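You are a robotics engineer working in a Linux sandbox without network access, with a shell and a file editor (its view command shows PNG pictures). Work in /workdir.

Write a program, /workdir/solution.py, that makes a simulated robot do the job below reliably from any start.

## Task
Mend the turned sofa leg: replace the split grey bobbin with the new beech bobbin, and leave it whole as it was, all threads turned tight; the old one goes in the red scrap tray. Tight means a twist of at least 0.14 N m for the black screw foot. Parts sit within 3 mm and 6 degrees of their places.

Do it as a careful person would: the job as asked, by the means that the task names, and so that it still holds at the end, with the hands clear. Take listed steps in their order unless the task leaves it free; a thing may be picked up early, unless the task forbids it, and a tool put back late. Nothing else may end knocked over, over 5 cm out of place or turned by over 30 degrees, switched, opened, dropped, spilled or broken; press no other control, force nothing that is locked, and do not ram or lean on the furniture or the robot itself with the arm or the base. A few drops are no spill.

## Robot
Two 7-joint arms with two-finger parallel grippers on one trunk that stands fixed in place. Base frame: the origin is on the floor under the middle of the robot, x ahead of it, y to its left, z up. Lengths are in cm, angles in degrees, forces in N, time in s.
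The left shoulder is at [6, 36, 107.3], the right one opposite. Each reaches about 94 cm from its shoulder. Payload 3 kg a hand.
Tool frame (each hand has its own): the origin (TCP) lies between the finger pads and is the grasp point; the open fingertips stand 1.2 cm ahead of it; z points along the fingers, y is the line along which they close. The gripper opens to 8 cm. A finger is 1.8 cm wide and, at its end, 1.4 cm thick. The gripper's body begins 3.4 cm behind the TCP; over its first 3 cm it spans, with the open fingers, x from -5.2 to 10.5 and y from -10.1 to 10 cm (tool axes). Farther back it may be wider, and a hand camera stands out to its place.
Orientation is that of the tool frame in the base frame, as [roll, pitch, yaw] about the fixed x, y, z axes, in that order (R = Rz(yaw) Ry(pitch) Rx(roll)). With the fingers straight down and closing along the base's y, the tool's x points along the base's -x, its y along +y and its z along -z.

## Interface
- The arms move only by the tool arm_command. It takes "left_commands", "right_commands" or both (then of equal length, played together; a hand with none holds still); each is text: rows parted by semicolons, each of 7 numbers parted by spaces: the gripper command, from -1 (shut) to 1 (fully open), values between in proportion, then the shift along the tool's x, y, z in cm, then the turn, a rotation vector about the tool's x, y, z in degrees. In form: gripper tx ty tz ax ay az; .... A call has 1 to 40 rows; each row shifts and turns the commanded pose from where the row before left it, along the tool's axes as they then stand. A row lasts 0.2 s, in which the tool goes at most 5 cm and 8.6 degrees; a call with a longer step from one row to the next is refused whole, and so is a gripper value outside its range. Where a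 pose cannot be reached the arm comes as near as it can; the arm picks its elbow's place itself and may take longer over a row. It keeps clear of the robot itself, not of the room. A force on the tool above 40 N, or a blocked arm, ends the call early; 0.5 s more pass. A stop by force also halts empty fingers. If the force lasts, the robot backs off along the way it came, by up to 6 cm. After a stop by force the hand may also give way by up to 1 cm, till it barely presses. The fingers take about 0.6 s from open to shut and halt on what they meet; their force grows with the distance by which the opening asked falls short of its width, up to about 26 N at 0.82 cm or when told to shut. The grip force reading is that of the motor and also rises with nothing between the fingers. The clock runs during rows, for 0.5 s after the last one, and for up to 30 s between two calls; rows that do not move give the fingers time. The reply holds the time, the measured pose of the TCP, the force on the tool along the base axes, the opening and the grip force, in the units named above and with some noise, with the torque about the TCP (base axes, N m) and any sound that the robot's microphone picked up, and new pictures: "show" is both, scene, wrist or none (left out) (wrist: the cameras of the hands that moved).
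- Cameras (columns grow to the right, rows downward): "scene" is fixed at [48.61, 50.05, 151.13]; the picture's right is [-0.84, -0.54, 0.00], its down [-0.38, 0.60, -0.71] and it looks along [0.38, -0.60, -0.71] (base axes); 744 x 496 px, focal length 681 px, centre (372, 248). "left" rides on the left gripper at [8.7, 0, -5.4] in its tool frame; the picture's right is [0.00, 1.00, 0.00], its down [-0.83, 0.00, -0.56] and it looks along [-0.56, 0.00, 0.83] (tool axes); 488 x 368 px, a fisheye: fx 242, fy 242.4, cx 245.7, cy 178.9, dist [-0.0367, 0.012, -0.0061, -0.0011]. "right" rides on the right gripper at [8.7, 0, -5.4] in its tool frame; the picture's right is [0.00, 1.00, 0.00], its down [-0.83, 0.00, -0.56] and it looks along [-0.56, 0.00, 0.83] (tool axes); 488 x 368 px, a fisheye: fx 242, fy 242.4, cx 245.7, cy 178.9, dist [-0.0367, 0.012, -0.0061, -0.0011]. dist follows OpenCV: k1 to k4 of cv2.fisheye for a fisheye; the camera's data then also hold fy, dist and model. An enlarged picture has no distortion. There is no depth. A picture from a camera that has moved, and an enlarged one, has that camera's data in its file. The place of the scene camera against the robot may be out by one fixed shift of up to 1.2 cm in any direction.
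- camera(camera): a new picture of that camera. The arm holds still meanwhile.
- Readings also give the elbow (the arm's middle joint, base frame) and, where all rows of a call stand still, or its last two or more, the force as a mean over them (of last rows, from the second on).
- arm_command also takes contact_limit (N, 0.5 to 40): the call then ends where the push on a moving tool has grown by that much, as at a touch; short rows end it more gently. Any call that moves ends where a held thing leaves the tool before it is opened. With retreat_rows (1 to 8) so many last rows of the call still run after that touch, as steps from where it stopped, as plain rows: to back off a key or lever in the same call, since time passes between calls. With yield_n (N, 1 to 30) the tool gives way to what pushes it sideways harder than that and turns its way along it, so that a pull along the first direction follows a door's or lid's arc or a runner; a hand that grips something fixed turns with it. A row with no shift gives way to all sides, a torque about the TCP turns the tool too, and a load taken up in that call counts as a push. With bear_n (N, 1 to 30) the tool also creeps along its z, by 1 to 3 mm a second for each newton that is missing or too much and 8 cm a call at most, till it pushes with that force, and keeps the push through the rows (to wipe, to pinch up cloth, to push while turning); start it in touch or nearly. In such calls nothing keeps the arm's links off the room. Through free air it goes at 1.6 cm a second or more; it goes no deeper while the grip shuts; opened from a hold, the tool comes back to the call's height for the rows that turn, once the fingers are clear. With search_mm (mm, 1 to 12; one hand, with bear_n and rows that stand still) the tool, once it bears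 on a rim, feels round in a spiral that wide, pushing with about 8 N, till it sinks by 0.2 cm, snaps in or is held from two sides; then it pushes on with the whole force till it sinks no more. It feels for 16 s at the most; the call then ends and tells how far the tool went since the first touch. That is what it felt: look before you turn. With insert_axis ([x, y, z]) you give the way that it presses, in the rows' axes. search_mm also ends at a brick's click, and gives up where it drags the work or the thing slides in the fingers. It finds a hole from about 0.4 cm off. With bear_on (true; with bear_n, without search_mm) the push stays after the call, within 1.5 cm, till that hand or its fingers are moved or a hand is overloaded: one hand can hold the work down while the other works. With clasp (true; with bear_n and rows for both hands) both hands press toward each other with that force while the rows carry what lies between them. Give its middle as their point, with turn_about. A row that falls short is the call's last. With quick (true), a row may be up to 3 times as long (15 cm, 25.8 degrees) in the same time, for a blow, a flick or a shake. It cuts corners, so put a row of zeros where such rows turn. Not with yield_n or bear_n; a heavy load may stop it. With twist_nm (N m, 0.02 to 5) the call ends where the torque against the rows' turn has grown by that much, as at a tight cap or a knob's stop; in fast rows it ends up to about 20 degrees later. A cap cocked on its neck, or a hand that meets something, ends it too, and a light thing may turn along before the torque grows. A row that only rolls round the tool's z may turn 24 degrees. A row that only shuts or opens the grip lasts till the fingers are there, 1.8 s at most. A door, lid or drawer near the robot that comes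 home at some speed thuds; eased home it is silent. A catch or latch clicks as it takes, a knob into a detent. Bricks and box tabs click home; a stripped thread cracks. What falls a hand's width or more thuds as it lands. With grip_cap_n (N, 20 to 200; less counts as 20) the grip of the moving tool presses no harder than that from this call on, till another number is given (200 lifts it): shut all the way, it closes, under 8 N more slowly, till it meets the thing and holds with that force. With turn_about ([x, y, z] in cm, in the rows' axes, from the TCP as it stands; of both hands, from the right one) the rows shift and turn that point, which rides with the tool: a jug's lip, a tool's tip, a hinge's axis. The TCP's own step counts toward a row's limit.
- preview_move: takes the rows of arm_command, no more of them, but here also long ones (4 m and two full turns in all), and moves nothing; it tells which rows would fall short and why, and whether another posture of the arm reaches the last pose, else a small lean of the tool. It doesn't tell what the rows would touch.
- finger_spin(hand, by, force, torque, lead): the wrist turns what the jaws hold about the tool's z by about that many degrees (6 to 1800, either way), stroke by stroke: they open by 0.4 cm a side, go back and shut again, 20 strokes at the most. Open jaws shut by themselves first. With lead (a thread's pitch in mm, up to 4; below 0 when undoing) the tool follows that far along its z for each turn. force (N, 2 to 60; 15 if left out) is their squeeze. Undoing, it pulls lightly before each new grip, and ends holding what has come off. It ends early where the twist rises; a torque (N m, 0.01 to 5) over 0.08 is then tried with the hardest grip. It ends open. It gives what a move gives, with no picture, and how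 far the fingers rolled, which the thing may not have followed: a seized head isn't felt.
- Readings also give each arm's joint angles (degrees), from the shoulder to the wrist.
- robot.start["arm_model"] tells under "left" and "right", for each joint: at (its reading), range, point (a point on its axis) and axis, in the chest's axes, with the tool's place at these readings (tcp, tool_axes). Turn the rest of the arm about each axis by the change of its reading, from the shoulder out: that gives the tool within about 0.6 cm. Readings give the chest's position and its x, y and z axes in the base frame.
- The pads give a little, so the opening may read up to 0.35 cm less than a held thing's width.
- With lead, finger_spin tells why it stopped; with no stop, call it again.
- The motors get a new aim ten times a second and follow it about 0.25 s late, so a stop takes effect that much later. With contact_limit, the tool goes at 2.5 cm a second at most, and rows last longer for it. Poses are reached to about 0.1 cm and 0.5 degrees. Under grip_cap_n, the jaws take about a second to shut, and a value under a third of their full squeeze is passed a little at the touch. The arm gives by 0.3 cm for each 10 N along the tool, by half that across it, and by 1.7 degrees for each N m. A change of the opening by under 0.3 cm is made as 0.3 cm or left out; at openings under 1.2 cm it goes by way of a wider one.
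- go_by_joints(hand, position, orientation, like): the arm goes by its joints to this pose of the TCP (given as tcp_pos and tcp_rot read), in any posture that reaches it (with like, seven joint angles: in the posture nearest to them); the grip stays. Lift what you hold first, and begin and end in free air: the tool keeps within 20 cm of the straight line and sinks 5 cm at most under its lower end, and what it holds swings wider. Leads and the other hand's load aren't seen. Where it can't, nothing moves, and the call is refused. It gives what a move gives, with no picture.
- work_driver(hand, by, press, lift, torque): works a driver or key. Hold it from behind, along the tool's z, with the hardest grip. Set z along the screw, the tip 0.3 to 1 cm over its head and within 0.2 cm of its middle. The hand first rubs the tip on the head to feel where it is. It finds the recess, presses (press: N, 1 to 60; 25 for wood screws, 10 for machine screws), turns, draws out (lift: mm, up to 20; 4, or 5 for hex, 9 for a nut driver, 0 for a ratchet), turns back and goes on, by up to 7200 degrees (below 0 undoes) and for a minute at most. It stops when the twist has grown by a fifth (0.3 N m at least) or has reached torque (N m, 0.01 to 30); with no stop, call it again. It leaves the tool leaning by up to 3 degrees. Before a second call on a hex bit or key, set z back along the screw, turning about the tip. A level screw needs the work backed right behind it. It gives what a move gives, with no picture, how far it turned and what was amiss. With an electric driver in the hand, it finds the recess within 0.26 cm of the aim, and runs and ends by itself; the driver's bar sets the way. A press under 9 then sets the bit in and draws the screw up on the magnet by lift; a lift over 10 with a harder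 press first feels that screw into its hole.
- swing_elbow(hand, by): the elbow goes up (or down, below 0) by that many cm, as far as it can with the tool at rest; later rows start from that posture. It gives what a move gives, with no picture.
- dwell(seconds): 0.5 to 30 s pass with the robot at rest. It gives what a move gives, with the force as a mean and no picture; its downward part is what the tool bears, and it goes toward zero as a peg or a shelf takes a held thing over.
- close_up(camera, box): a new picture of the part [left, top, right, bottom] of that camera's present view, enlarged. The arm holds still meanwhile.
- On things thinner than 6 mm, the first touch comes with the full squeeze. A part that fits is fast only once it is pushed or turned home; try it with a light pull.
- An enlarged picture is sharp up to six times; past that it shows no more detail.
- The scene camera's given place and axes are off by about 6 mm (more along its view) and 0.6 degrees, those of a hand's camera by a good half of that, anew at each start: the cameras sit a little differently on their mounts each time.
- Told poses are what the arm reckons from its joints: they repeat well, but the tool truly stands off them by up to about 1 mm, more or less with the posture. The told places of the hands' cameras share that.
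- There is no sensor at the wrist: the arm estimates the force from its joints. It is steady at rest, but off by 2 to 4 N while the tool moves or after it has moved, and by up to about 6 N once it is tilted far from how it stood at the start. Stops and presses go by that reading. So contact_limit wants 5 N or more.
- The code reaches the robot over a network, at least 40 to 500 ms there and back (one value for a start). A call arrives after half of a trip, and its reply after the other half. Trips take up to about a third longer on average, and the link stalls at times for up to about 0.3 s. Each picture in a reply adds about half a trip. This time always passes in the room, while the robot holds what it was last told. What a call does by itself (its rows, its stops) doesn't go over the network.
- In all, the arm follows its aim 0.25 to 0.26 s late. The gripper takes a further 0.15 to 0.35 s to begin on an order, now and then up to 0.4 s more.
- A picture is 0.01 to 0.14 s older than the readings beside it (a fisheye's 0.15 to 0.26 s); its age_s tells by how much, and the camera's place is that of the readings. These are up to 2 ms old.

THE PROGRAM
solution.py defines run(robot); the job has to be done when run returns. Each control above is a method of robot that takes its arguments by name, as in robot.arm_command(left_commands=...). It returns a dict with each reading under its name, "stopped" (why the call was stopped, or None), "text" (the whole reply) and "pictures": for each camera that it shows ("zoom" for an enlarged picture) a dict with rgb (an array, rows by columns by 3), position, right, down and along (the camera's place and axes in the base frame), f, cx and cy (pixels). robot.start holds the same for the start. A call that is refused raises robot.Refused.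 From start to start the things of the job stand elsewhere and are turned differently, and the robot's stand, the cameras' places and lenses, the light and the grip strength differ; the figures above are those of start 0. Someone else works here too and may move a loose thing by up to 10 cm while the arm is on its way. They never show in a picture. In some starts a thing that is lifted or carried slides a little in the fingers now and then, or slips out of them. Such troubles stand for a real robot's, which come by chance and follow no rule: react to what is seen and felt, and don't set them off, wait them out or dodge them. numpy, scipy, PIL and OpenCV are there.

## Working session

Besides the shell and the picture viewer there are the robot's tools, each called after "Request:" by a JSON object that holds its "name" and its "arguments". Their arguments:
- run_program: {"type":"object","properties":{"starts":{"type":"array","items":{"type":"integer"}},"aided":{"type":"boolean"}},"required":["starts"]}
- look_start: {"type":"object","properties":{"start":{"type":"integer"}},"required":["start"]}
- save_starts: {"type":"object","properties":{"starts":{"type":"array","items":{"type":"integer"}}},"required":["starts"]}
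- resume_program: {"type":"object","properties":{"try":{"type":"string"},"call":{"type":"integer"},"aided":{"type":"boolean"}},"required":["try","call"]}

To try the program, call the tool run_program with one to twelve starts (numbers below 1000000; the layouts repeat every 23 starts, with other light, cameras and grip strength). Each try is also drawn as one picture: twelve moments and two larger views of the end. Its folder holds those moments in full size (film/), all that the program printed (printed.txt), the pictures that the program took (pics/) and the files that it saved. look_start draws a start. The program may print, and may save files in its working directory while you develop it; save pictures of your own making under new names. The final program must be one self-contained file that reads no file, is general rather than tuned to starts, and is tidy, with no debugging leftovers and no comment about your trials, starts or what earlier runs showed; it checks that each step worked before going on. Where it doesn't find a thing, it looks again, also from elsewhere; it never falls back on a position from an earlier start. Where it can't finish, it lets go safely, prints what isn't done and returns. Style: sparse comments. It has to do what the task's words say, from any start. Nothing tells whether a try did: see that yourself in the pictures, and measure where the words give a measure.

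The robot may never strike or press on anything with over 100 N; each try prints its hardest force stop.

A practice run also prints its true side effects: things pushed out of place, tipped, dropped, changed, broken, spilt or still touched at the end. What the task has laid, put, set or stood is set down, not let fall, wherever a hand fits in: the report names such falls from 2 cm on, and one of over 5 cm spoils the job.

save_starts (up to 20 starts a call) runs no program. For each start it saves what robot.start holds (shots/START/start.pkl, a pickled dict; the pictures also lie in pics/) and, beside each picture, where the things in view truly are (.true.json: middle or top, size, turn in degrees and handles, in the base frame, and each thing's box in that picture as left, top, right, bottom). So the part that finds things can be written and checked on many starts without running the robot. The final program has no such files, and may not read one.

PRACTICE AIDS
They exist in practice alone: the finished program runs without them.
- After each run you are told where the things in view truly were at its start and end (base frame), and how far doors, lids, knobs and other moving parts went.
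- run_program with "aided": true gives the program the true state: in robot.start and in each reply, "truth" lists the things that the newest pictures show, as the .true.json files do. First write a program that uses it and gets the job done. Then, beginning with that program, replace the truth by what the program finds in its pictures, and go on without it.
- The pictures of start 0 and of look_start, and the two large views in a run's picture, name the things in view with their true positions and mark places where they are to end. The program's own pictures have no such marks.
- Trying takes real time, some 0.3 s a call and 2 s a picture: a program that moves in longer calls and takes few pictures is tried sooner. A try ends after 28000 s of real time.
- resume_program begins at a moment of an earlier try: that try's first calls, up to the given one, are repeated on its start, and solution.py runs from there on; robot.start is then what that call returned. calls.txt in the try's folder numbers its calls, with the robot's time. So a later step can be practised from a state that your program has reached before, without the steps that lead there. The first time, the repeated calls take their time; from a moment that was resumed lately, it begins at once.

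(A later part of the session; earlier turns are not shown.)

```bash
cd /workdir && cat src/b_vision.py src/c_parts.py src/d_bench.py
```

```text
# ---------------------------------------------------------------- pictures

CAMERA_AXES = np.array([[0.0, 1.0, 0.0], [-0.8272, 0.0, -0.5619], [-0.5619, 0.0, 0.8272]])
NOMINAL_MOUNT = (np.array([8.7, 0.0, -5.4]), CAMERA_AXES)


class View:
    """An enlarged picture of a hand camera, placed by the tool's pose and the camera's place on it."""

    def __init__(self, picture, tcp, mount):
        self.tcp, self.tool = tcp, np.array([picture["right"], picture["down"], picture["along"]]).T @ CAMERA_AXES
        self.eye, self.axes = tcp + self.tool @ mount[0], mount[1] @ self.tool.T
        self.f, self.centre = picture["f"], np.array([picture["cx"], picture["cy"]]) - 0.5
        self.rgb = np.asarray(picture["rgb"], np.float32)
        self.size = np.array(self.rgb.shape[1::-1])
        tone = cv2.GaussianBlur(np.log(self.rgb + 30), (0, 0), 0.9)
        self.slopes = [cv2.Sobel(tone, cv2.CV_32F, *d, ksize=3) / 8 for d in ((1, 0), (0, 1))]
        self.open = np.ones(self.rgb.shape[:2], np.float32)

    def project(self, points):
        local = (points - self.eye) @ self.axes.T
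        return self.centre + self.f * local[..., :2] / np.maximum(local[..., 2:], 0.1)

    def rays(self, pixels):
        flat = (pixels - self.centre) / self.f
        return np.concatenate([flat, np.ones_like(flat[..., :1])], -1) @ self.axes

    def pixels_per_cm(self, point):
        return self.f / max((point - self.eye) @ self.axes[2], 0.1)

    @staticmethod
    def sample(image, pixels):
        flat = np.asarray(pixels, np.float32).reshape(-1, 2)
        rows = np.pad(flat, ((0, -len(flat) % 1024), (0, 0))).reshape(-1, 1024, 2)
        values = cv2.remap(image, rows, None, cv2.INTER_LINEAR).reshape(-1, *image.shape[2:])
        return values[:len(flat)].reshape(*pixels.shape[:-1], *image.shape[2:])

    def sees(self, pixels):
        return self.sample(self.open, pixels) > 0.99

    def contrast(self, pixels, normals):
        """The colour step across each normal, less what runs along the edge."""
        dx, dy = (self.sample(s, pixels) for s in self.slopes)
        nx, ny = normals[..., :1], normals[..., 1:]
        across = np.linalg.norm(dx * nx + dy * ny, axis=-1)
        return np.maximum(across - np.linalg.norm(dy * nx - dx * ny, axis=-1), 0)

    def edge_normals(self, points, tangents):
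        pixels = self.project(points)
        along = unit(self.project(points + 0.01 * tangents) - pixels)
        return pixels, np.stack([along[..., 1], -along[..., 0]], -1)

    def hide(self, boxes, origin, axes):
        """Marks what lies behind the boxes (n x 3 x 2, in the given frame) as unseen."""
        pixels = (grid(np.arange(0, self.size[0], 4), np.arange(0, self.size[1], 4))[:, :2] + 1.5)
        ways = (self.rays(pixels) @ axes)[:, None, :, None]
        reach = (boxes - ((self.eye - origin) @ axes)[:, None]) / np.where(abs(ways) < 1e-9, 1e-9, ways)
        enter, leave = reach.min(-1).max(-1), reach.max(-1).min(-1)
        hit = ((enter < leave) & (enter > 0)).any(1).reshape(-1, len(np.arange(0, self.size[1], 4))).T
        self.open *= 1 - cv2.resize(hit.astype(np.float32), tuple(self.size), interpolation=cv2.INTER_NEAREST)


def edge_scores(view, points, tangents, shifts):
    """For each shift of the model edges: how well the picture bears them out, and the share in sight."""
    normals = view.edge_normals(points, tangents)[1]
    pixels = view.project(points + shifts[:, None])
    seen = view.sees(pixels)
    strength = view.contrast(pixels, normals)
    return (seen * strength / (strength + 0.02)).sum(1) / (seen.sum(1) + 0.15 * len(points)), seen.mean(1)


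def edge_pulls(view, edges, place, axes, limit):
    """For each point of a model's edges: pixels per shift and turn, pixels to the nearest edge, trust, in sight."""
    points, tangents = edges(view, place, axes)
    pixels, normals = view.edge_normals(points, tangents)
    steps = np.arange(-limit - 1, limit + 1.01, 0.5)
    profile = view.contrast(pixels[:, None] + steps[:, None] * normals[:, None], normals[:, None])
    peaks = (profile[:, 1:-1] >= profile[:, :-2]) & (profile[:, 1:-1] > profile[:, 2:])
    best = 1 + np.argmax(peaks * np.sqrt(profile[:, 1:-1]) * np.exp(-(steps[1:-1] / limit) ** 2), 1)
    rows = np.arange(len(best))
    before, peak, after = (profile[rows, best + k] for k in (-1, 0, 1))
    miss = steps[best] + np.clip(0.25 * (after - before) / (2 * peak - before - after + 1e-9), -0.5, 0.5)
    seen = view.sees(pixels)
    trust = seen * peaks[rows, best - 1] * np.clip(peak / 0.02 - 0.2, 0, 1)
    pull = np.stack([((view.project(points + 0.01 * e) - pixels) * normals).sum(1) for e in np.eye(3)], 1) / 0.01
    return np.c_[pull, np.cross(points - place, pull)], miss, trust, seen


def fit_edges(views, edges, place, axes, spread, ranges=(5, 3, 2, 2)):
    """Pulls a model onto the pictures' edges; spread bounds its shift (cm) and turn (degrees) per base axis.

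    Returns the place, the axes and the share of the visible model edges that were found.
    """
    scale = np.r_[spread[:3], np.radians(spread[3:])]
    total, share = np.zeros(6), 0.0
    for limit in ranges:
        design, miss, trust, seen = map(np.concatenate, zip(*(edge_pulls(v, edges, place, axes, limit) for v in views)))
        design, step = design * scale, np.zeros(6)
        for _ in range(6):
            weight = trust / (1 + ((miss - design @ step) / (0.4 * limit)) ** 2) ** 2
            step = np.linalg.solve(design.T @ (design * weight[:, None]) + np.eye(6),
                                   design.T @ (weight * miss) - total)
        total += step
        share = float(((abs(miss - design @ step) < 1.3) * (trust > 0.4)).sum() / max(seen.sum(), 0.4 * len(seen)))
        place = place + step[:3] * scale[:3]
        axes = Rotation.from_rotvec(step[3:] * scale[3:]).as_matrix() @ axes
    return place, axes, share


def segments(ends, count):
    ends = np.asarray(ends, float)
    part = (np.arange(count) + 0.5)[:, None, None] / count
    points = ends[:, 0] + part * (ends[:, 1] - ends[:, 0])
    return points.reshape(-1, 3), np.tile(unit(ends[:, 1] - ends[:, 0]), (count, 1))


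def circle(radius, height, count):
    angle = np.linspace(0, 2 * np.pi, count, endpoint=False)
    points = np.c_[radius * np.cos(angle), radius * np.sin(angle), np.full(count, height)]
    return points, np.c_[-np.sin(angle), np.cos(angle), np.zeros(count)]


def rigid(points, tangents):
    return lambda view, place, axes: (place + points @ axes.T, tangents @ axes.T)


# ---------------------------------------------------------------- the things of the job

@dataclass(eq=False)
class Part:
    """A turned part: its outline as (radius, height) pairs, and its colour as a multiple of the table's."""
    name: str
    outline: tuple
    colour: tuple
    bored: bool = True
    reversible: bool = True
    ball_shaped: bool = False
    gloss: float = 1.0
    centre: np.ndarray = None
    axis: np.ndarray = field(default_factory=UP.copy)
    where: str = "leg"

    def __post_init__(self):
        profile = np.array(self.outline, float)
        self.radius, self.height = profile.max(0)
        self.profile = profile - [0, self.height / 2]
        self.skin = np.vstack([circle(r, z, 40)[0] for r, z in self.profile])

    def stands(self):
        return self.axis[2] > 0.97

    def rest_height(self, axis):
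        """Height of the middle over what the part lies on."""
        return float(np.max(self.profile @ [np.hypot(*axis[:2]), -axis[2]]))

    def silhouette(self, view, place, axes, count=80):
        skin = place + self.skin @ axes.T
        pixels = view.project(skin)
        loop = cv2.convexHull(pixels.astype(np.float32), returnPoints=False)[:, 0]
        loop = np.r_[loop, loop[0]]
        run = np.r_[0, np.cumsum(np.linalg.norm(np.diff(pixels[loop], axis=0), axis=1))]
        stops = np.linspace(0, run[-1], count, endpoint=False)
        points = np.stack([np.interp(stops, run, skin[loop, k]) for k in range(3)], 1)
        return points, unit(np.roll(points, -1, 0) - np.roll(points, 1, 0))

    def bore(self, view, place, axes, count=32):
        """The two rims of the bore's mouth on the face that is turned to the camera."""
        facing = unit(view.eye - place) @ axes[:, 2]
        if abs(facing) < 0.6 or not self.bored:
            return np.zeros((0, 3)), np.zeros((0, 3))
        rims = [circle(r, np.sign(facing) * (self.height / 2 - sunk), count) for r, sunk in ((0.45, 0.1), (0.55, 0))]
        return rigid(*map(np.vstack, zip(*rims)))(view, place, axes)

    def edges(self, view, place, axes):
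        return tuple(map(np.vstack, zip(self.silhouette(view, place, axes), self.bore(view, place, axes))))


def leg_parts():
    """The new bobbin, and the leg's parts from the bottom up."""
    def mirrored(half, height):
        return tuple(half) + tuple((r, height - z) for r, z in reversed(half) if z < height / 2)

    bobbin = mirrored([(1.75, 0), (2.15, 0.36), (2.41, 0.77), (2.5, 1.25)], 2.5)
    baluster = ((1.55, 0), (1.95, 0.4), (2.1, 0.9), (1.99, 1.5), (1.68, 2.1), (1.25, 2.6))
    foot = ((1.37, 0), (1.57, 0.2), (1.57, 1.5), (1.17, 1.8))
    return Part("new bobbin", bobbin, (1.19, 1.11, 1.01), where="table"), [
        Part("split bobbin", bobbin, (0.61, 0.66, 0.77)),
        Part("collar", mirrored([(2.0, 0), (2.2, 0.2)], 1.0), (0.62, 0.51, 0.51)),
        Part("baluster", baluster, (0.94, 1.0, 1.13), reversible=False, ball_shaped=True),
        Part("bead", mirrored([(1.2, 0), (1.5, 0.17), (1.65, 0.37), (1.7, 0.6)], 1.2), (1.3, 1.45, 1.77)),
        Part("ferrule", mirrored([(1.2, 0), (1.3, 0.1)], 1.0), (0.75, 0.63, 0.22), gloss=3.5),
        Part("foot", foot, (0.35, 0.38, 0.47), bored=False, reversible=False, gloss=1.5)]


def axes_along(axis):
    side = unit(np.cross(axis, [0.36, 0.48, 0.8]))
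    return np.c_[side, np.cross(axis, side), axis]


def pad_edges(opening):
    ends = np.array([[(0.87, 0.1, 0.95), (0.87, 0.8, 0.95)], [(0.87, 0.93, 0.78), (0.87, 0.94, -0.47)],
                     [(0.7, 0.81, -0.56), (-0.75, 0.81, -0.56)], [(-0.87, 0.15, -0.56), (-0.87, 0.7, -0.56)]])
    ends[..., 1] += opening / 2
    return segments(np.vstack([ends, ends * [1, -1, 1]]), 10)


def camera_mount(view, opening):
    """Where the camera truly sits on the hand, from where it sees the finger pads."""
    edges = rigid(*pad_edges(opening))
    flat = np.arange(-0.9, 0.91, 0.05)
    shifts = grid(flat, flat, np.arange(-1.2, 1.21, 0.15)) @ view.axes
    best = shifts[np.argmax(edge_scores(view, *edges(view, view.tcp, view.tool), shifts)[0])]
    place, axes, share = fit_edges([view], edges, view.tcp + best, view.tool, [1, 1, 1, 0, 0, 0.5])
    return ((view.eye - place) @ axes, view.axes @ axes), share


# ---------------------------------------------------------------- the hand and what it must keep clear of

FINGER_BOXES = np.array([[-0.9, 0.9, 0, 1.45, -0.6, 1.2], [-1.0, 1.0, 0.3, 2.1, -1.4, -0.6],
                         [-1.05, 1.05, 0.3, 2.65, -3.4, -1.4]]).reshape(-1, 3, 2)
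BODY_BOXES = np.array([[-1.95, 1.95, -10.2, 10.2, -10.5, -3.4], [-2.5, 2.5, -8, 8, -10.5, -6],
                       [-3.15, 3.15, -4, 4, -11, -8.5], [-2.6, 2.6, -10.5, 10.5, -15, -10],
                       [-5.2, -2, -2, 2, -8.4, -4.5], [-4.4, 4.4, -3, 3, -25, -10.8], [-3, 3, -4.4, 4.4, -25, -10.8],
                       [7.7, 9.6, -1.3, 1.3, -8.5, -5], [9.6, 11.3, -1.3, 1.3, -8.5, -6.3],
                       [2, 8, -0.6, 0.6, -10.2, -7.6]]).reshape(-1, 3, 2)


def box_skins(boxes, spacing):
    skins = []
    for box in boxes:
        points = grid(*(np.linspace(a, b, int((b - a) / spacing) + 2) for a, b in box))
        skins.append(points[np.isclose(points[..., None], box).any((1, 2))])
    return np.vstack(skins)


FINGER_SKIN, BODY_SKIN = box_skins(FINGER_BOXES, 0.7), box_skins(BODY_BOXES, 1.0)


def finger_boxes(opening):
    one = FINGER_BOXES + np.array([0, opening / 2, 0])[:, None]
    return np.vstack([one, np.sort(one * np.array([1, -1, 1])[:, None])])


@dataclass(eq=False)
class Pose:
    """The camera's side of the hand faces the azimuth; the fingers lean that way by tilt, and sideways by roll."""
    tcp: np.ndarray
    az: float
    tilt: float = 0.0
    roll: float = 0.0

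    @cached_property
    def axes(self):
        ahead = heading(self.az)
        left = np.cross(UP, ahead)
        return turn(ahead, self.roll) @ turn(left, -self.tilt) @ np.c_[ahead, -left, -UP]

    def moved(self, shift):
        return replace(self, tcp=self.tcp + shift)

    def toward(self, other, part):
        mine, theirs = (np.r_[p.tcp, p.az, p.tilt, p.roll] for p in (self, other))
        mix = mine + part * (theirs - mine)
        return Pose(mix[:3], *mix[3:])

    def steps_to(self, other, stride):
        swing = np.linalg.norm([other.az - self.az, other.tilt - self.tilt]) + abs(other.roll - self.roll)
        count = int(np.ceil(max(np.linalg.norm(other.tcp - self.tcp) / stride, swing / 8, 1e-6)))
        return [self.toward(other, (k + 1) / count) for k in range(count)]

    def fingers(self, opening):
        one = FINGER_SKIN + [0, opening / 2, 0]
        return self.tcp + np.vstack([one, one * [1, -1, 1]]) @ self.axes.T

    def body(self):
        return self.tcp + BODY_SKIN @ self.axes.T

    def hand(self, opening):
        return np.vstack([self.fingers(opening), self.body()])


def block(centre, top, half=(0, 0), yaw=0.0, radius=0.0):
    return [centre[0], centre[1], np.radians(yaw), half[0], half[1], radius, top]


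def part_block(part, centre, axis):
    flat = abs(axis[2]) > 0.95
    radius = part.radius if flat else np.linalg.norm(part.profile, axis=1).max()
    return block(centre, centre[2] + part.rest_height(-axis), radius=radius)


def gaps(points, blocks):
    """Level distance from each point to each block."""
    dx, dy = points[:, :1] - blocks[:, 0], points[:, 1:2] - blocks[:, 1]
    cos, sin = np.cos(blocks[:, 2]), np.sin(blocks[:, 2])
    u, v = abs(dx * cos + dy * sin) - blocks[:, 3], abs(dy * cos - dx * sin) - blocks[:, 4]
    return np.hypot(np.maximum(u, 0), np.maximum(v, 0)) + np.minimum(np.maximum(u, v), 0) - blocks[:, 5]


def clearance(points, blocks):
    points = points[points[:, 2] < blocks[:, 6].max() + 3]
    return float(np.maximum(gaps(points, blocks), points[:, 2:] - blocks[:, 6]).min(initial=3))


def lift_needed(points, blocks, margin):
    tops = np.where(gaps(points, blocks) < margin, blocks[:, 6], TABLE).max(1, initial=TRAY_RIM)
    return float((tops + margin - points[:, 2]).max())


class Bench:
    """What is known of the table. Its edges, the leaflet and the sample book lie fixed about the bolted leg."""

    def __init__(self, parts):
        self.parts = parts
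        self.leg, self.tray, self.tray_yaw = None, None, 0.0

    def inside(self, points):
        """How far points lie inside the free table top."""
        x, y = np.moveaxis((points - self.leg)[..., :2], -1, 0)
        return np.min([x + 24.5, 12.5 - x, y + 22, 24.5 - y], 0)

    def floor(self, point):
        if self.tray is not None and abs((point - self.tray) @ turn(UP, self.tray_yaw))[:2].max() < TRAY_HALF:
            return TRAY_FLOOR
        aside = abs(point - self.leg)[:2]
        return STACK_BASE if (aside < PLINTH_HALF).all() else PLATE_TOP if (aside < PLATE_HALF).all() else TABLE

    def stack_up(self, parts):
        height = STACK_BASE
        for part in parts:
            part.centre = at_height(self.leg, height + part.height / 2 + 0.1 * (not part.bored))
            height += part.height

    def stack_top(self):
        return STACK_BASE + sum(p.height for p in self.parts if p.where == "leg")

    def seat(self, part):
        """Where the middle of a part comes to rest when it is let down onto the rod."""
        return at_height(self.leg, (self.stack_top() if part.bored else ROD_TOP - 0.15) + part.height / 2)

    def blocks(self, without=()):
        leg = self.leg
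        rows = [block(leg, PLATE_TOP + 0.3, PLATE_HALF), block(leg, STACK_BASE, PLINTH_HALF),
                block(leg, ROD_TOP, radius=ROD_RADIUS),
                block(leg + [0, 44.5, 0], 75.0, (25, 20)), block(leg + [0, 53, 0], 79.0, (25, 20))]
        rows += [block(leg + [32 + 1.07 * k, 0, 0], TABLE + 1.5 * (k + 1), (20, 70)) for k in range(9)]
        rows.append(block(leg + [41.7, 0, 0], 90, (20, 70)))
        if self.tray is not None:
            rows += [block(self.tray + (TRAY_HALF - 0.15) * heading(yaw), TRAY_RIM, (0.15, TRAY_HALF), yaw)
                     for yaw in self.tray_yaw + np.arange(0, 360, 90)]
        rows += [part_block(p, p.centre, p.axis) for p in self.parts
                 if p.where in ("leg", "table", "tray") and p.centre is not None and p not in without]
        return np.array(rows)

    def leg_boxes(self):
        """The rod and what is on it, as boxes that block the view."""
        sizes = [(ROD_RADIUS, STACK_BASE, ROD_TOP)] + [
            (p.radius, p.centre[2] - p.height / 2, p.centre[2] + p.height / 2) for p in self.parts if p.where == "leg"]
        return np.array([[[-r, r], [-r, r], [low, high]] for r, low, high in sizes])
```

```bash
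cd /workdir && cat src/e_find.py; cat devhook.py; cat ev.py lg.py ctx.py res.sh
```

```text
# ---------------------------------------------------------------- finding things

STANCES = np.array([turn(heading(yaw), lean) @ UP for lean, span, count in
                    ((0, 360, 1), (22, 360, 6), (45, 360, 10), (68, 360, 15), (90, 180, 9))
                    for yaw in np.arange(count) * span / count])
MAIN_STANCES = [UP, *(heading(yaw) for yaw in range(0, 180, 30))]
LOOSELY = (0.3, 0.3, 0.3, 8, 8, 8)


def plan_view(view, centre, radius, height, cell=0.2):
    """The picture laid onto a level plane: the cells' places, their colours, and which are in sight."""
    ticks = np.arange(-radius, radius, cell)
    places = (at_height(centre, height) + grid(ticks, ticks)).reshape(len(ticks), -1, 3)
    pixels = view.project(places)
    return places, view.sample(cv2.blur(view.rgb, (3, 3)), pixels), view.sees(pixels)


def table_colour(view):
    rgb = view.rgb[::4, ::4][view.open[::4, ::4] > 0] + 1
    warmth, redness = np.log(rgb[:, 0] / rgb[:, 2]), np.log(rgb[:, 0] / rgb[:, 1])
    wood = (warmth > 0.2) & (warmth < 1.1) & (redness < 0.55) & (rgb[:, 1] > 30)
    return np.median(rgb[wood] if wood.sum() > 50 else rgb, 0)


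def blobs(places, mask, bridge):
    """The patches of a mask on a plan view, largest first: centre, yaw of the short side, sides, area."""
    cell = places[1, 0, 0] - places[0, 0, 0]
    mask = cv2.morphologyEx(mask.astype(np.uint8), cv2.MORPH_OPEN, np.ones((3, 3)))
    count, labels = cv2.connectedComponents(cv2.dilate(mask, np.ones((bridge, bridge))))
    found = []
    for label in range(1, count):
        points = places[(labels == label) & (mask > 0)]
        centre, sides, yaw = cv2.minAreaRect(points[:, :2].astype(np.float32))
        found.append((np.r_[centre, 0], yaw + 90 * (sides[0] > sides[1]), sorted(sides), len(points) * cell ** 2))
    return sorted(found, key=lambda blob: -blob[3])


def square_edges(half_x, half_y, count):
    corners = np.array([[1, 1, 0], [-1, 1, 0], [-1, -1, 0], [1, -1, 0]]) * [half_x, half_y, 0]
    after = np.roll(corners, -1, 0)
    return segments(np.stack([corners + 0.1 * (after - corners), after - 0.1 * (after - corners)], 1), count)


def best_shift(view, edges, place, axes, shifts):
    scores = edge_scores(view, *edges(view, place, axes), shifts)[0]
    return scores.max(), place + shifts[scores.argmax()]


def level_shifts(view, place, radius, pixels=1.3):
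    ticks = np.arange(-radius, radius, pixels / view.pixels_per_cm(place))
    return grid(ticks, ticks)


def fit_oblong(view, edges, centre, yaw, radius):
    shifts = level_shifts(view, centre, radius)
    tries = [(*best_shift(view, edges, centre, turn(UP, a), shifts), a) for a in yaw + np.arange(-9, 10, 3)]
    _, centre, yaw = max(tries, key=lambda t: t[0])
    centre, axes, share = fit_edges([view], edges, centre, turn(UP, yaw), [0.5, 0.5, 0.05, 0, 0, 3])
    return centre, np.degrees(np.arctan2(axes[1, 0], axes[0, 0])), share


def find_plate(view, centre, radius):
    """The middle of the blue base plate, whose two ends show beside the leg, or None."""
    places, rgb, seen = plan_view(view, centre, radius, PLATE_TOP)
    tint = (rgb + 1) / table_colour(view)
    blue = cv2.blur((seen & (tint[..., 2] > 2.0 * tint[..., 0])).astype(np.float32), (15, 33))
    both = np.minimum(np.roll(blue, 21, 1), np.roll(blue, -21, 1)) * (np.hypot(places[..., 0], places[..., 1]) < 87)
    guess = places.reshape(-1, 3)[both.argmax()]
    middle, _, share = fit_oblong(view, rigid(*square_edges(*PLATE_HALF, 16)), guess, 0.0, 2.0)
    return at_height(middle, 0) if both.max() > 0.2 and share > 0.45 else None


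def find_tray(view, bench, centre, radius):
    """The red tray: its middle and yaw, or None."""
    places, rgb, seen = plan_view(view, centre, radius, TRAY_RIM - 0.5)
    tint = (rgb + 1) / table_colour(view)
    red = seen & (tint[..., 0] > 1.7 * tint[..., 1]) & (bench.inside(places) > -2)
    for middle, yaw, sides, area in blobs(places, red, 5)[:1]:
        if area > 35 and sides[1] > 8.5:
            edges = rigid(*map(np.vstack, zip(*(square_edges(h, h, 16) for h in (TRAY_HALF, TRAY_HALF - 0.3)))))
            middle, yaw, share = fit_oblong(view, edges, at_height(middle, TRAY_RIM), yaw, 2.5)
            inner = abs((places - middle) @ turn(UP, yaw))[..., :2].max(-1) < TRAY_HALF + 1.3
            if share > 0.35 and (red & inner).sum() > 0.85 * red.sum():
                return at_height(middle, 0), yaw
    return None


def colour_mismatch(view, part, place, axes):
    """How unlike the part's colour the picture is inside its outline; 1 is as far as light and shade take it."""
    rim = part.silhouette(view, place, axes, 24)[0]
    pixels = view.project(np.vstack([place + k * (rim - place) for k in (0.6, 0.72, 0.84)]))
    seen = view.sees(pixels)
    if seen.mean() < 0.4:
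        return np.inf
    off = np.log((np.median(view.sample(view.rgb, pixels[seen]), 0) + 1) / table_colour(view) / part.colour)
    return float(np.hypot(np.linalg.norm(off - off.mean()) / 0.3, off.mean() / 0.6)) / part.gloss


@dataclass
class Sighting:
    centre: np.ndarray
    axis: np.ndarray
    share: float
    mismatch: float

    @property
    def merit(self):
        return self.share - 0.15 * self.mismatch


def judge(views, part, place, axis, spread, ranges=(5, 3, 2, 2)):
    place, axes, share = fit_edges(views, part.edges, place, axes_along(axis), spread, ranges)
    return Sighting(place, axes[:, 2], share, min(colour_mismatch(view, part, place, axes) for view in views))


def convincing(sightings, share=0.6, mismatch=1.0):
    good = [s for s in sightings if s.share > share and s.mismatch < mismatch]
    return max(good, key=lambda s: s.merit, default=None)


def sight_near(view, part, centre, radius, spread=(0.3, 0.3, 0.1, 1, 1, 3)):
    """The part within a small radius of where it is thought to be, and turned as thought, or None."""
    place = best_shift(view, part.edges, centre, axes_along(part.axis), level_shifts(view, centre, radius))[1]
    return convincing([judge([view], part, place, part.axis, spread)], mismatch=1.4)


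def sight_on_axis(view, part, centre, span):
    """The upright part, within a span above or below a place, or None."""
    place = best_shift(view, part.edges, centre, np.eye(3), grid([0], [0], np.arange(-span, span, 0.04)))[1]
    return convincing([judge([view], part, place, UP, (0.1, 0.1, 0.15, 0, 0, 0))], 0.5)


def sight_anywhere(view, part, bench, centre, radius, stances):
    """What looks most like the part on the table within the radius, or None."""
    busy = sum(np.linalg.norm(s, axis=-1) ** 2 for s in view.slopes) > 0.025 ** 2
    window = int(2.3 * part.radius * view.pixels_per_cm(at_height(centre, TABLE)))
    busy = cv2.boxFilter(busy * view.open, -1, (window, window), normalize=False) / window
    others = np.array([part_block(p, p.centre, p.axis) for p in bench.parts if p is not part
                       and p.where in ("table", "tray") and p.centre is not None] + [block(bench.leg, 0, radius=1)])
    ticks, starts = np.arange(-radius + 3, radius, 6.0), []
    for tile in at_height(centre, TABLE + 1) + grid(ticks, ticks):
        shifts = level_shifts(view, tile, 3, 1.8)
        shifts = shifts[(view.sample(busy, view.project(tile + shifts)) > 3) & (bench.inside(tile + shifts) > -3)
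                        & (gaps(tile + shifts, others).min(1) > -0.5)]
        for axis in stances if len(shifts) else ():
            place = at_height(tile, TABLE + part.rest_height(axis))
            points, tangents = part.edges(view, place, axes_along(axis))
            scores = edge_scores(view, points[::2], tangents[::2], shifts)[0]
            starts.append((scores.max(), place + shifts[scores.argmax()], axis))
    starts.sort(key=lambda s: -s[0])
    return convincing([judge([view], part, place, axis, LOOSELY) for _, place, axis in starts[:50]], 0.55)


def shows_hole(view, part, centre, end):
    """Whether the face at that end of the part has a dark hole in its middle."""
    hole, face = (np.median(view.sample(view.rgb, view.project(centre + ring[0] @ axes_along(end).T)))
                  for ring in (circle(0.2, part.height / 2 - 0.1, 16), circle(0.85, part.height / 2, 16)))
    return hole < 0.75 * face


def sight_closely(views, part, centre, floor):
    """The part about a point, whichever way it lies, from close pictures of it, or None."""
    shifts, starts = level_shifts(views[0], centre, 1.3, 2.0), []
    for axis in STANCES if part.reversible else np.vstack([STANCES, -STANCES]):
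        place = at_height(centre, floor + part.rest_height(axis))
        scores, places = zip(*(best_shift(view, part.edges, place, axes_along(axis), shifts) for view in views))
        starts.append((sum(scores) + 0.1 * (abs(axis[2]) == 1), places[0], axis))
    starts.sort(key=lambda s: -s[0])
    seen = convincing([judge(views, part, place, axis, LOOSELY, (8, 5, 3, 2, 2)) for _, place, axis in starts[:12]])
    if seen and not part.bored:
        view, end = max(product(views, (seen.axis, -seen.axis)), key=lambda o: unit(o[0].eye - seen.centre) @ o[1])
        seen.axis = -end if shows_hole(view, part, seen.centre, end) else end
    return seen


def sight_in_hand(view, part, offset, axis):
    """The held part, allowing that it has slid or swung between the pads, or None."""
    place, tool = view.tcp + view.tool @ offset, view.tool
    shifts = grid(np.arange(-1, 1.01, 0.04), [0], np.arange(-1, 1.01, 0.08)) @ np.c_[
        view.axes[1], tool[:, 1], view.axes[2]].T
    starts = []
    for swing in range(-24, 25, 4):
        leaning = turn(tool[:, 1], swing) @ tool @ axis
        starts.append((*best_shift(view, part.edges, place, axes_along(leaning), shifts), leaning))
    starts.sort(key=lambda s: -s[0])
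    found = [judge([view], part, place, leaning, [0.3, 0.3, 0.3, 3, 3, 3]) for _, place, leaning in starts[:4]]
    return max((s for s in found if s.share > 0.55), key=lambda s: s.share, default=None)


# ---- development hooks
import pickle as _pk, time as _tm, traceback as _tb, base64 as _b64
np.set_printoptions(precision=2, suppress=True, linewidth=200)
_S = dict(n=0, truth={}, clock=0.0, job=None, step=0, armcall=0, cap=2500, base=0)
_RESUME = None
_NAMES = {'new bobbin': 'new beech', 'split bobbin': 'split', 'collar': 'collar', 'baluster': 'baluster', 'bead': 'bead', 'ferrule': 'ferrule', 'foot': 'foot'}
_LOG = open('dev.txt', 'w'); _JL = open('joints.txt', 'w')
def _p(*a): print('%6.1f' % _S['clock'], *a, file=_LOG, flush=True)
def _true(part):
    for k, t in _S['truth'].items():
        if _NAMES[part.name] in k: return np.array(t['centre']), t.get('tilt')
class _Cap(Exception): pass
class _Robot:
    def __init__(s, r): s._r = r; s.start = dict(r.start); s.Refused = r.Refused; s.calls = 0
    def __getattr__(s, name):
        def call(**k):
            if _S['clock'] > _S['cap']: raise _Cap()
            r = getattr(s._r, name)(**k); s.calls += 1
            _S['clock'] = r.get('clock', _S['clock'])
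            if name == 'close_up':
                _S['truth'] = {t['name']: t for t in r.get('truth', [])}; _S['pic'] = r['pictures']['zoom']
            else: _S['armcall'] = s.calls
            a = _S['job'].arm; sd = a.side
            if name != 'close_up': print(s.calls, '%.1f' % _S['clock'], name[:5], sd[0], np.array(r[sd + '_tcp_pos']), 'err', np.array(r[sd + '_tcp_pos']) - a.pose.tcp, 'az%.0f t%.0f' % (a.pose.az, a.pose.tilt), np.round(r[sd + '_joint angles']).astype(int), np.round(r[sd + '_elbow']).astype(int), np.round(r[sd + '_wrist_force']).astype(int), r[sd + '_grip_width'], file=_JL, flush=True)
            if r.get('stopped'): _p('   call', s.calls, name, 'stopped:', r['stopped'][16:75], r.get(_S['job'].arm.side + '_tcp_pos'))
            for l in r['text'].split('\n'):
                if 'sound' in l or 'heard' in l or 'first touch' in l: _p('   call', s.calls, l[:100])
            return r
        return call
_look = Arm.look
def _look2(self, centre, radius, hide_hand=True):
    v = _look(self, centre, radius, hide_hand); _S['n'] += 1; j = _S['job']
    who = [f.name for f in _tb.extract_stack() if hasattr(Job, f.name) and f.name not in ('bring', 'advance')]
    _pk.dump(dict(pic=_S['pic'], tcp=self.tcp, mount=self.mount, width=self.width, truth=_S['truth'], who=who, centre=centre, radius=radius, side=self.side, tag=_S.get('tag'),
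                  held=self.held and (self.held.name, self.offset, self.held_axis), leg=j.bench.leg, leg_yaw=0, tray=j.bench.tray, tray_yaw=j.bench.tray_yaw,
                  parts=[(p.name, p.where, p.centre, p.axis) for p in j.bench.parts]), open('v%03d.pkl' % _S['n'], 'wb'))
    _p('  view', _S['n'], '/'.join(who), 'call', j.robot.calls)
    return v
Arm.look = _look2
def _wrap_sight(name):
    f = globals()[name]
    def g(view, part, *a, **k):
        t0 = _tm.process_time(); s = f(view, part, *a, **k); t = _true(part)
        _p('   ', name, part.name, 'None' if s is None else '%s ax%s share %.2f mis %.2f' % (s.centre, s.axis, s.share, s.mismatch),
           '' if t is None else ('err %s' % (s.centre - t[0]) if s else 'true %s' % t[0]), '' if t is None else 'tilt %s' % t[1], '%.1fs' % (_tm.process_time() - t0))
        return s
    globals()[name] = g
for _n in [n for n in list(globals()) if n.startswith('sight_')]: _wrap_sight(_n)
def _wrap_fn(name):
    f = globals()[name]
    def g(*a, **k):
        r = f(*a, **k)
        _p('   ', name, (r[0][0], round(r[1], 2)) if name == 'camera_mount' else r and (r[0].side, 'bite %.2f' % bite(a[1], r[1]), 'room %.2f' % room_for(*r, opening_for(a[1]), a[2]), 'lean', standing_tilt(a[1], a[1].axis @ r[1].axes)) if name == 'any_grip' else r); return r
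    globals()[name] = g
for _n in ('find_plate', 'find_tray', 'camera_mount', 'any_grip'): _wrap_fn(_n)
def _wrap_job(name):
    f = getattr(Job, name)
    def g(self, *a, **k):
        _p(name, *[getattr(x, 'name', None) or ('%s az%.0f t%.0f r%.0f' % (x.tcp, x.az, x.tilt, x.roll) if isinstance(x, Pose) else '') for x in a], self.arm.side, 'call', self.robot.calls)
        try: r = f(self, *a, **k)
        except Trouble as e: _p('TROUBLE in', name, e); raise
        if name in ('comes_free', 'set_down', 'grasp'): _p('   ->', r, 'w', self.arm.width, self.arm.tcp)
        return r
    setattr(Job, name, g)
for _n in ('survey', 'search', 'unscrew', 'lift_off', 'pick_up', 'scrap', 'screw_on', 'thread', 'park', 'tighten', 'finish', 'look_round', 'grasp', 'set_down', 'comes_free'): _wrap_job(_n)
def _dump(j):
    def arm(a):
        d = {k: v for k, v in vars(a).items() if k not in ('robot', 'held', 'pose', 'home', 'lens')}
        return dict(d, held=a.held and a.held.name, pose=(a.pose.tcp, a.pose.az, a.pose.tilt, a.pose.roll), lens={k: (np.zeros((*v.shape[:2], 0)) if k == 'rgb' else v) for k, v in a.lens.items()})
    return dict(step=_S['step'], call=_S['base'] + _S['armcall'], side=j.arm.side, strokes=j.strokes, th=j.tight_height, arms={a.side: arm(a) for a in (j.right, j.left)},
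                bench=(j.bench.leg, j.bench.tray, j.bench.tray_yaw), parts=[(p.where, p.centre, p.axis) for p in j.bench.parts])
_advance = Job.advance
def _advance2(self, part, goal):
    _pk.dump(_dump(self), open('state%04d.pkl' % (_S['base'] + _S['armcall']), 'wb')); _p('STATE', _S['base'] + _S['armcall'], part.name, part.where, goal)
    return _advance(self, part, goal)
Job.advance = _advance2
_init = Job.__init__
def _init2(self, robot):
    _S['job'] = self; d = _RESUME and _pk.loads(_b64.b64decode(_RESUME))
    if d: robot.start['pictures'] = {s: a['lens'] for s, a in d['arms'].items()}
    _init(self, robot)
    if d:
        _S['base'] = d['call']; _S['first'] = d['step']; _S['clock'] = robot.start['clock']; _S['cap'] += _S['clock']
        self.bench.leg, self.bench.tray, self.bench.tray_yaw = d['bench']; self.strokes = d['strokes']; self.tight_height = d.get('th', 84.1); self.arm = getattr(self, d['side'])
        for p, s in zip(self.bench.parts, d['parts']): p.where, p.centre, p.axis = s
        for s, a in d['arms'].items():
            arm = getattr(self, s); vars(arm).update(a); arm.pose = Pose(*a['pose']); arm.held = next((p for p in self.bench.parts if p.name == a['held']), None)
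Job.__init__ = _init2
_steps = Job.steps
def _steps2(self):
    def wrap(k, f):
        def g(): _S['step'] = k; f()
        return g
    out = [(n, wrap(k, f)) for k, (n, f) in enumerate(_steps(self))]; self.survey = out[0][1]
    return out[_S.get('first', 0):]
Job.steps = _steps2
_run = run
def run(robot):
    try: _run(_Robot(robot))
    except _Cap: print('CAPPED')
    print('clock', _S['clock'])
import sys,glob,re
for r in sorted(glob.glob('runs/%s_*'%sys.argv[1])):
    L=open(r+'/dev.txt').readlines(); ev=[]
    for l in L:
        w=l.split()
        if 'TROUBLE' in l and (not ev or ev[-1].split()[0]!=w[0]): ev.append(w[0]+' T:'+' '.join(w[3:])[:60])
        elif w[1] in('search','look_round'): ev.append(w[0]+'s '+' '.join(w[1:3]))
        elif w[1]=='any_grip': ev.append(w[0]+'s any '+re.sub(r"np.float64|[()',]|(?<=\.\d\d)\d+",'',' '.join(w[2:])))
        elif 'blocked' in l or 'thud' in l or 'sank' in l or 'above 40' in l: ev.append(w[0]+'s '+' '.join(w[6:])[:40])
    print(r[5:],L[-1].split()[0],'|',' | '.join(ev)[:int(sys.argv[2]) if len(sys.argv)>2 else 500])
import sys,re
run=sys.argv[1]; pat=sys.argv[2]
for l in open(f'runs/{run}/dev.txt'):
    if re.search(pat,l):
        l=re.sub(r' +',' ',l.rstrip()).replace('[ ','[').replace('np.float64','').replace('arm_command stopped: ','').replace('(right hand)','R').replace('(left hand)','L')
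        l=re.sub(r'(\.\d\d)\d+',r'\1',l); print(l[:int(sys.argv[3]) if len(sys.argv)>3 else 140])
import sys,re
run=sys.argv[1]; pat=sys.argv[2]; b=int(sys.argv[3]); a=int(sys.argv[4]); mx=int(sys.argv[5]) if len(sys.argv)>5 else 3
L=[re.sub(r' +',' ',l.rstrip()).replace('[ ','[').replace('arm_command stopped: stopped in ','').replace(' (right hand)','').replace('bring/','') for l in open(f'runs/{run}/dev.txt')]
hits=[i for i,l in enumerate(L) if re.search(pat,l)][:mx]; keep=sorted({j for i in hits for j in range(max(0,i-b),min(len(L),i+a+1))})
print('==',run)
for k,j in enumerate(keep):
    if k and keep[k-1]!=j-1: print('..')
    print(L[j][:150])
#!/bin/bash
# res.sh RUN CALL [extra files]
cd /workdir; run=$1; call=$2; shift 2
python3 -c "
import base64;print('_RESUME =',repr(base64.b64encode(open('runs/$run/state%04d.pkl'%$call,'rb').read())))" > /tmp/resume_blob.py
./build.sh devhook.py /tmp/resume_blob.py "$@"
```

```bash
cd /workdir && python3 ctx.py 033_start220 'TROUBLE' 12 12 2; awk '$2>225 && $2<262' runs/033_start220/joints.txt | cut -c1-170; cat runs/033_start220/printed.txt | head -20
```

```text
== 033_start220
 205.3 grasp collar [76.43 1.51 79. ] az28 t40 r0 right call 97
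 211.9 -> None w 4.22 [76.42 1.52 87.23]
 211.9 STATE 101 collar hand table
 211.9 park collar right call 101
 211.9 set_down collar [70.92 18.54 74.7 ] az10 t40 r0 right call 101
 220.4 -> None w 5.74 [70.9 18.53 78.99]
 220.4 view 11 park/look call 106
 220.4 sight_near collar [70.93 18.69 73.45] ax[0. -0.01 1. ] share 0.88 mis 0.06 err [0.03 0.09 -0.05] tilt 0 0.5s
 220.4 STATE 105 split bobbin leg tray
 220.4 lift_off split bobbin right call 106
 224.1 grasp split bobbin [76.43 1.51 76.9 ] az28 t40 r0 right call 107
 233.4 call 111 arm_command stopped:: the held thing left the tool; the commanded [76.39, 1.5, 85.16]
 234.2 TROUBLE in grasp the right arm did not get where it should
 234.2 TROUBLE in lift_off the right arm did not get where it should
 234.2 STATE 112 split bobbin hand tray
 234.2 scrap split bobbin right call 112
 235.6 call 113 arm_command stopped:: the force on the tool passed its limit at 41 [76.46, 1.49, 85.11]
 235.6 TROUBLE in scrap the right arm did not get where it should
 235.6 look_round right call 113
 236.7 call 114 arm_command stopped:: the force on the tool passed its limit at 46 [76.48, 1.5, 85.11]
 236.7 TROUBLE in look_round the right arm did not get where it should
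 236.7 STATE 114 split bobbin hand tray
 236.7 scrap split bobbin right call 114
 237.9 call 115 arm_command stopped:: the force on the tool passed its limit at 45 [76.49, 1.51, 85.11]
 237.9 TROUBLE in scrap the right arm did not get where it should
 237.9 look_round right call 115
108 229.0 arm_c r [76.45  1.55 76.71] err [ 0.02  0.04 -0.08] az28 t40 [  27   63   -1   84  -13   -7 -168] [ 35 -22 114] [ 1 -1 -1] 6.33
109 230.0 arm_c r [76.4   1.47 76.93] err [-0.03 -0.04  0.03] az28 t40 [  27   62   -1   84  -13   -7 -168] [ 34 -22 115] [ 1 -1 -1] 6.33
110 231.7 arm_c r [76.4   1.47 76.92] err [-0.03 -0.04  0.02] az28 t40 [  27   62   -1   84  -13   -7 -168] [ 34 -22 115] [ 1 -1 -1] 4.77
111 233.4 arm_c r [76.39  1.5  85.16] err [-0.04 -0.01 -2.54] az28 t40 [  26   51    1   91   -9   -3 -172] [ 33 -23 121] [ 1  0 -2] 3.81
112 234.2 arm_c r [76.45  1.48 85.11] err [ 0.06 -0.02 -0.05] az28 t40 [  26   51    1   91  -10   -2 -172] [ 33 -23 121] [-1  0 -1] 0.7
113 235.6 arm_c r [76.46  1.49 85.11] err [ 0.01  0.01 -2.6 ] az28 t40 [  26   51    1   91  -11   -1 -171] [ 33 -23 121] [ 5  1 -2] 0.7
114 236.7 arm_c r [76.48  1.5  85.11] err [ 0.02  0.01 -2.63] az28 t39 [  25   51    2   90  -12    0 -170] [ 33 -23 121] [ 7  2 -4] 0.7
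115 237.9 arm_c r [76.49  1.51 85.11] err [ 0.01  0.01 -2.65] az28 t38 [  25   51    2   90  -13    1 -170] [ 33 -23 121] [ 6  2 -3] 0.7
116 239.0 arm_c r [76.5   1.52 85.12] err [ 0.01  0.01 -2.66] az28 t38 [  24   51    3   90  -14    2 -169] [ 33 -23 121] [ 5  2 -5] 0.7
117 240.1 arm_c r [76.53  1.51 85.15] err [ 0.03 -0.01 -2.65] az27 t37 [  24   51    3   89  -15    3 -168] [ 33 -23 121] [ 5  1 -4] 0.7
118 243.0 arm_c r [76.54  1.52 85.15] err [ 0.01  0.01 -2.65] az27 t37 [  24   51    4   89  -15    4 -168] [ 33 -24 121] [ 6  1 -5] 0.7
119 244.1 arm_c r [76.54  1.52 85.15] err [ 0.    0.   -2.71] az27 t36 [  23   51    4   89  -16    5 -167] [ 33 -24 121] [ 5  2 -4] 0.7
While trying to put the split bobbin into the tray: the right arm did not get where it should
While trying to put the split bobbin into the tray: the right arm did not get where it should
While trying to put the split bobbin into the tray: the right arm did not get where it should
While trying to put the split bobbin into the tray: the right arm did not get where it should
While trying to put the split bobbin into the tray: the right arm did not get where it should
While trying to put the split bobbin into the tray: the right arm did not get where it should
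Not done: put the split bobbin into the tray; put on the new bobbin; put on the collar; put on the baluster; put on the bead; put on the ferrule; put on the foot; turn the foot tight
clock 244.1
```

```bash
cd /workdir && python3 ctx.py 033_start222 'TROUBLE' 12 6 1; awk '$2>285 && $2<322' runs/033_start222/joints.txt | cut -c1-170; cat runs/033_start222/printed.txt | head -20
```

```text
== 033_start222
 274.1 view 17 thread/check_hold call 135
 274.1 sight_in_hand new bobbin [73.39 2.97 86.17] ax[-0.01 -0. 1. ] share 0.84 mis 0.68 err [-0.11 -0.03 -0.13] tilt 1 0.7s
 285.1 STATE 140 collar table leg
 285.1 pick_up collar left call 140
 297.0 view 18 pick_up/look call 144
 297.0 sight_near collar [62.06 -13. 73.44] ax[0.01 0. 1. ] share 0.89 mis 0.20 err [-0.04 0. -0.06] tilt 0 1.0s
 299.1 grasp collar [61.96 -12.99 74.7 ] az-2 t40 r0 right call 145
 305.4 -> None w 4.22 [61.97 -13. 78.86]
 305.4 STATE 149 collar hand leg
 305.4 thread collar right call 149
 310.4 view 19 thread/check_hold call 152
 310.4 sight_in_hand collar [73.56 -0.02 85.52] ax[0. -0.01 1. ] share 0.91 mis 0.64 err [-0.04 -0.02 -0.08] tilt 1 0.6s
 312.6 TROUBLE in thread the right arm did not get where it should
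 312.6 STATE 153 collar hand leg
 312.6 thread collar right call 153
 313.4 look_round right call 154
 314.4 STATE 155 collar hand leg
 314.4 thread collar right call 155
 315.3 look_round right call 156
140 285.1 arm_c l [76.12  1.65 86.99] err [-0.22  0.12 -0.11] az-26 t40 [  25   46    1   97   -1   -4 -180] [ 32  24 123] [ 3  0 -2] 6.32
141 290.7 arm_c l [ 36.99  37.91 104.07] err [-0.01 -0.09  0.07] az0 t0 [  18  -45  -21  161  -17   63 -169] [ -9  44 135] [0 2 0] 6.32
142 295.8 arm_c r [ 61.92 -13.08  80.21] err [-0.03 -0.11 -0.08] az-2 t40 [-115  -46  140  132   -3  -21 -133] [ 22 -14 125] [-2  0  0] 5.68
143 297.0 arm_c r [ 61.95 -12.96  78.82] err [-0.    0.01 -0.08] az-2 t40 [-115  -49  141  130   -3  -22 -132] [ 23 -13 123] [-2  1  0] 5.68
145 299.1 arm_c r [ 61.98 -13.1   77.8 ] err [ 0.02 -0.11 -0.1 ] az-2 t40 [-116  -50  141  130   -3  -23 -131] [ 23 -13 122] [-2  0  2] 5.68
146 301.1 arm_c r [ 61.93 -13.06  74.78] err [-0.03 -0.07 -0.02] az-2 t40 [-117  -55  142  127   -2  -25 -129] [ 24 -12 120] [-2 -1  1] 5.68
147 302.1 arm_c r [ 62.01 -13.    74.7 ] err [ 0.05 -0.01  0.  ] az-2 t40 [-117  -56  143  127   -2  -25 -129] [ 24 -12 120] [-1  0  1] 5.68
148 304.1 arm_c r [ 61.98 -12.97  74.69] err [ 0.02  0.02 -0.01] az-2 t40 [-117  -56  142  127   -2  -25 -128] [ 24 -12 120] [-1  0  0] 4.22
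149 305.4 arm_c r [ 61.97 -13.    78.86] err [ 0.01 -0.01 -0.04] az-2 t40 [-115  -49  140  130   -5  -22 -129] [ 23 -13 123] [-1  1  0] 4.22
150 309.2 arm_c r [73.53 -0.08 87.41] err [0.07 0.05 0.11] az28 t40 [-135  -63  138   63 -112  -33  -41] [ 32 -18 116] [-2 -1 -1] 4.22
151 310.4 arm_c r [73.49 -0.06 86.76] err [0.03 0.07 0.06] az28 t40 [-135  -63  138   63 -112  -32  -42] [ 32 -18 116] [-2 -1  1] 4.22
153 312.6 arm_c r [74.97  0.6  86.82] err [-1.41 -0.83  0.48] az28 t40 [-147  -68  162   42 -153  -33  -13] [ 34 -20 112] [-1  0 -2] 4.22
154 313.4 arm_c r [74.86  0.57 88.61] err [ -0.11  -0.03 -13.39] az28 t40 [-146  -65  161   45 -153  -33  -13] [ 34 -20 114] [-2  0  1] 4.22
155 314.4 arm_c r [74.66  0.61 88.63] err [ -0.2    0.04 -13.37] az28 t40 [-146  -64  161   47 -153  -32  -14] [ 34 -20 114] [-2  1  0] 4.22
156 315.3 arm_c r [74.52  0.64 88.66] err [ -0.14   0.03 -13.34] az28 t40 [-146  -63  161   48 -153  -32  -14] [ 34 -20 115] [ 0 -1  0] 4.22
157 316.2 arm_c r [74.36  0.69 88.62] err [ -0.16   0.05 -13.38] az28 t40 [-145  -63  161   48 -153  -31  -14] [ 34 -20 115] [-1 -1 -1] 4.22
158 317.2 arm_c r [74.22  0.69 88.62] err [ -0.14   0.   -13.38] az28 t40 [-145  -62  162   49 -153  -31  -14] [ 33 -20 115] [-1  0 -2] 4.22
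159 319.5 arm_c r [74.03  0.7  88.66] err [ -0.19   0.01 -13.34] az28 t40 [-145  -61  162   51 -153  -30  -15] [ 33 -20 116] [-1  0 -1] 4.22
160 320.4 arm_c r [73.89  0.74 88.62] err [ -0.14   0.04 -13.38] az28 t40 [-145  -61  162   52 -153  -30  -15] [ 33 -20 116] [ 0  0 -1] 4.22
While trying to put on the collar: the right arm did not get where it should
While trying to put on the collar: it found no way there; nothing moved
While trying to put on the collar: it found no way there; nothing moved
While trying to put on the collar: it found no way there; nothing moved
While trying to put on the collar: it found no way there; nothing moved
While trying to put on the collar: it found no way there; nothing moved
Not done: put on the collar; put on the baluster; put on the bead; put on the ferrule; put on the foot; turn the foot tight
clock 320.4
```

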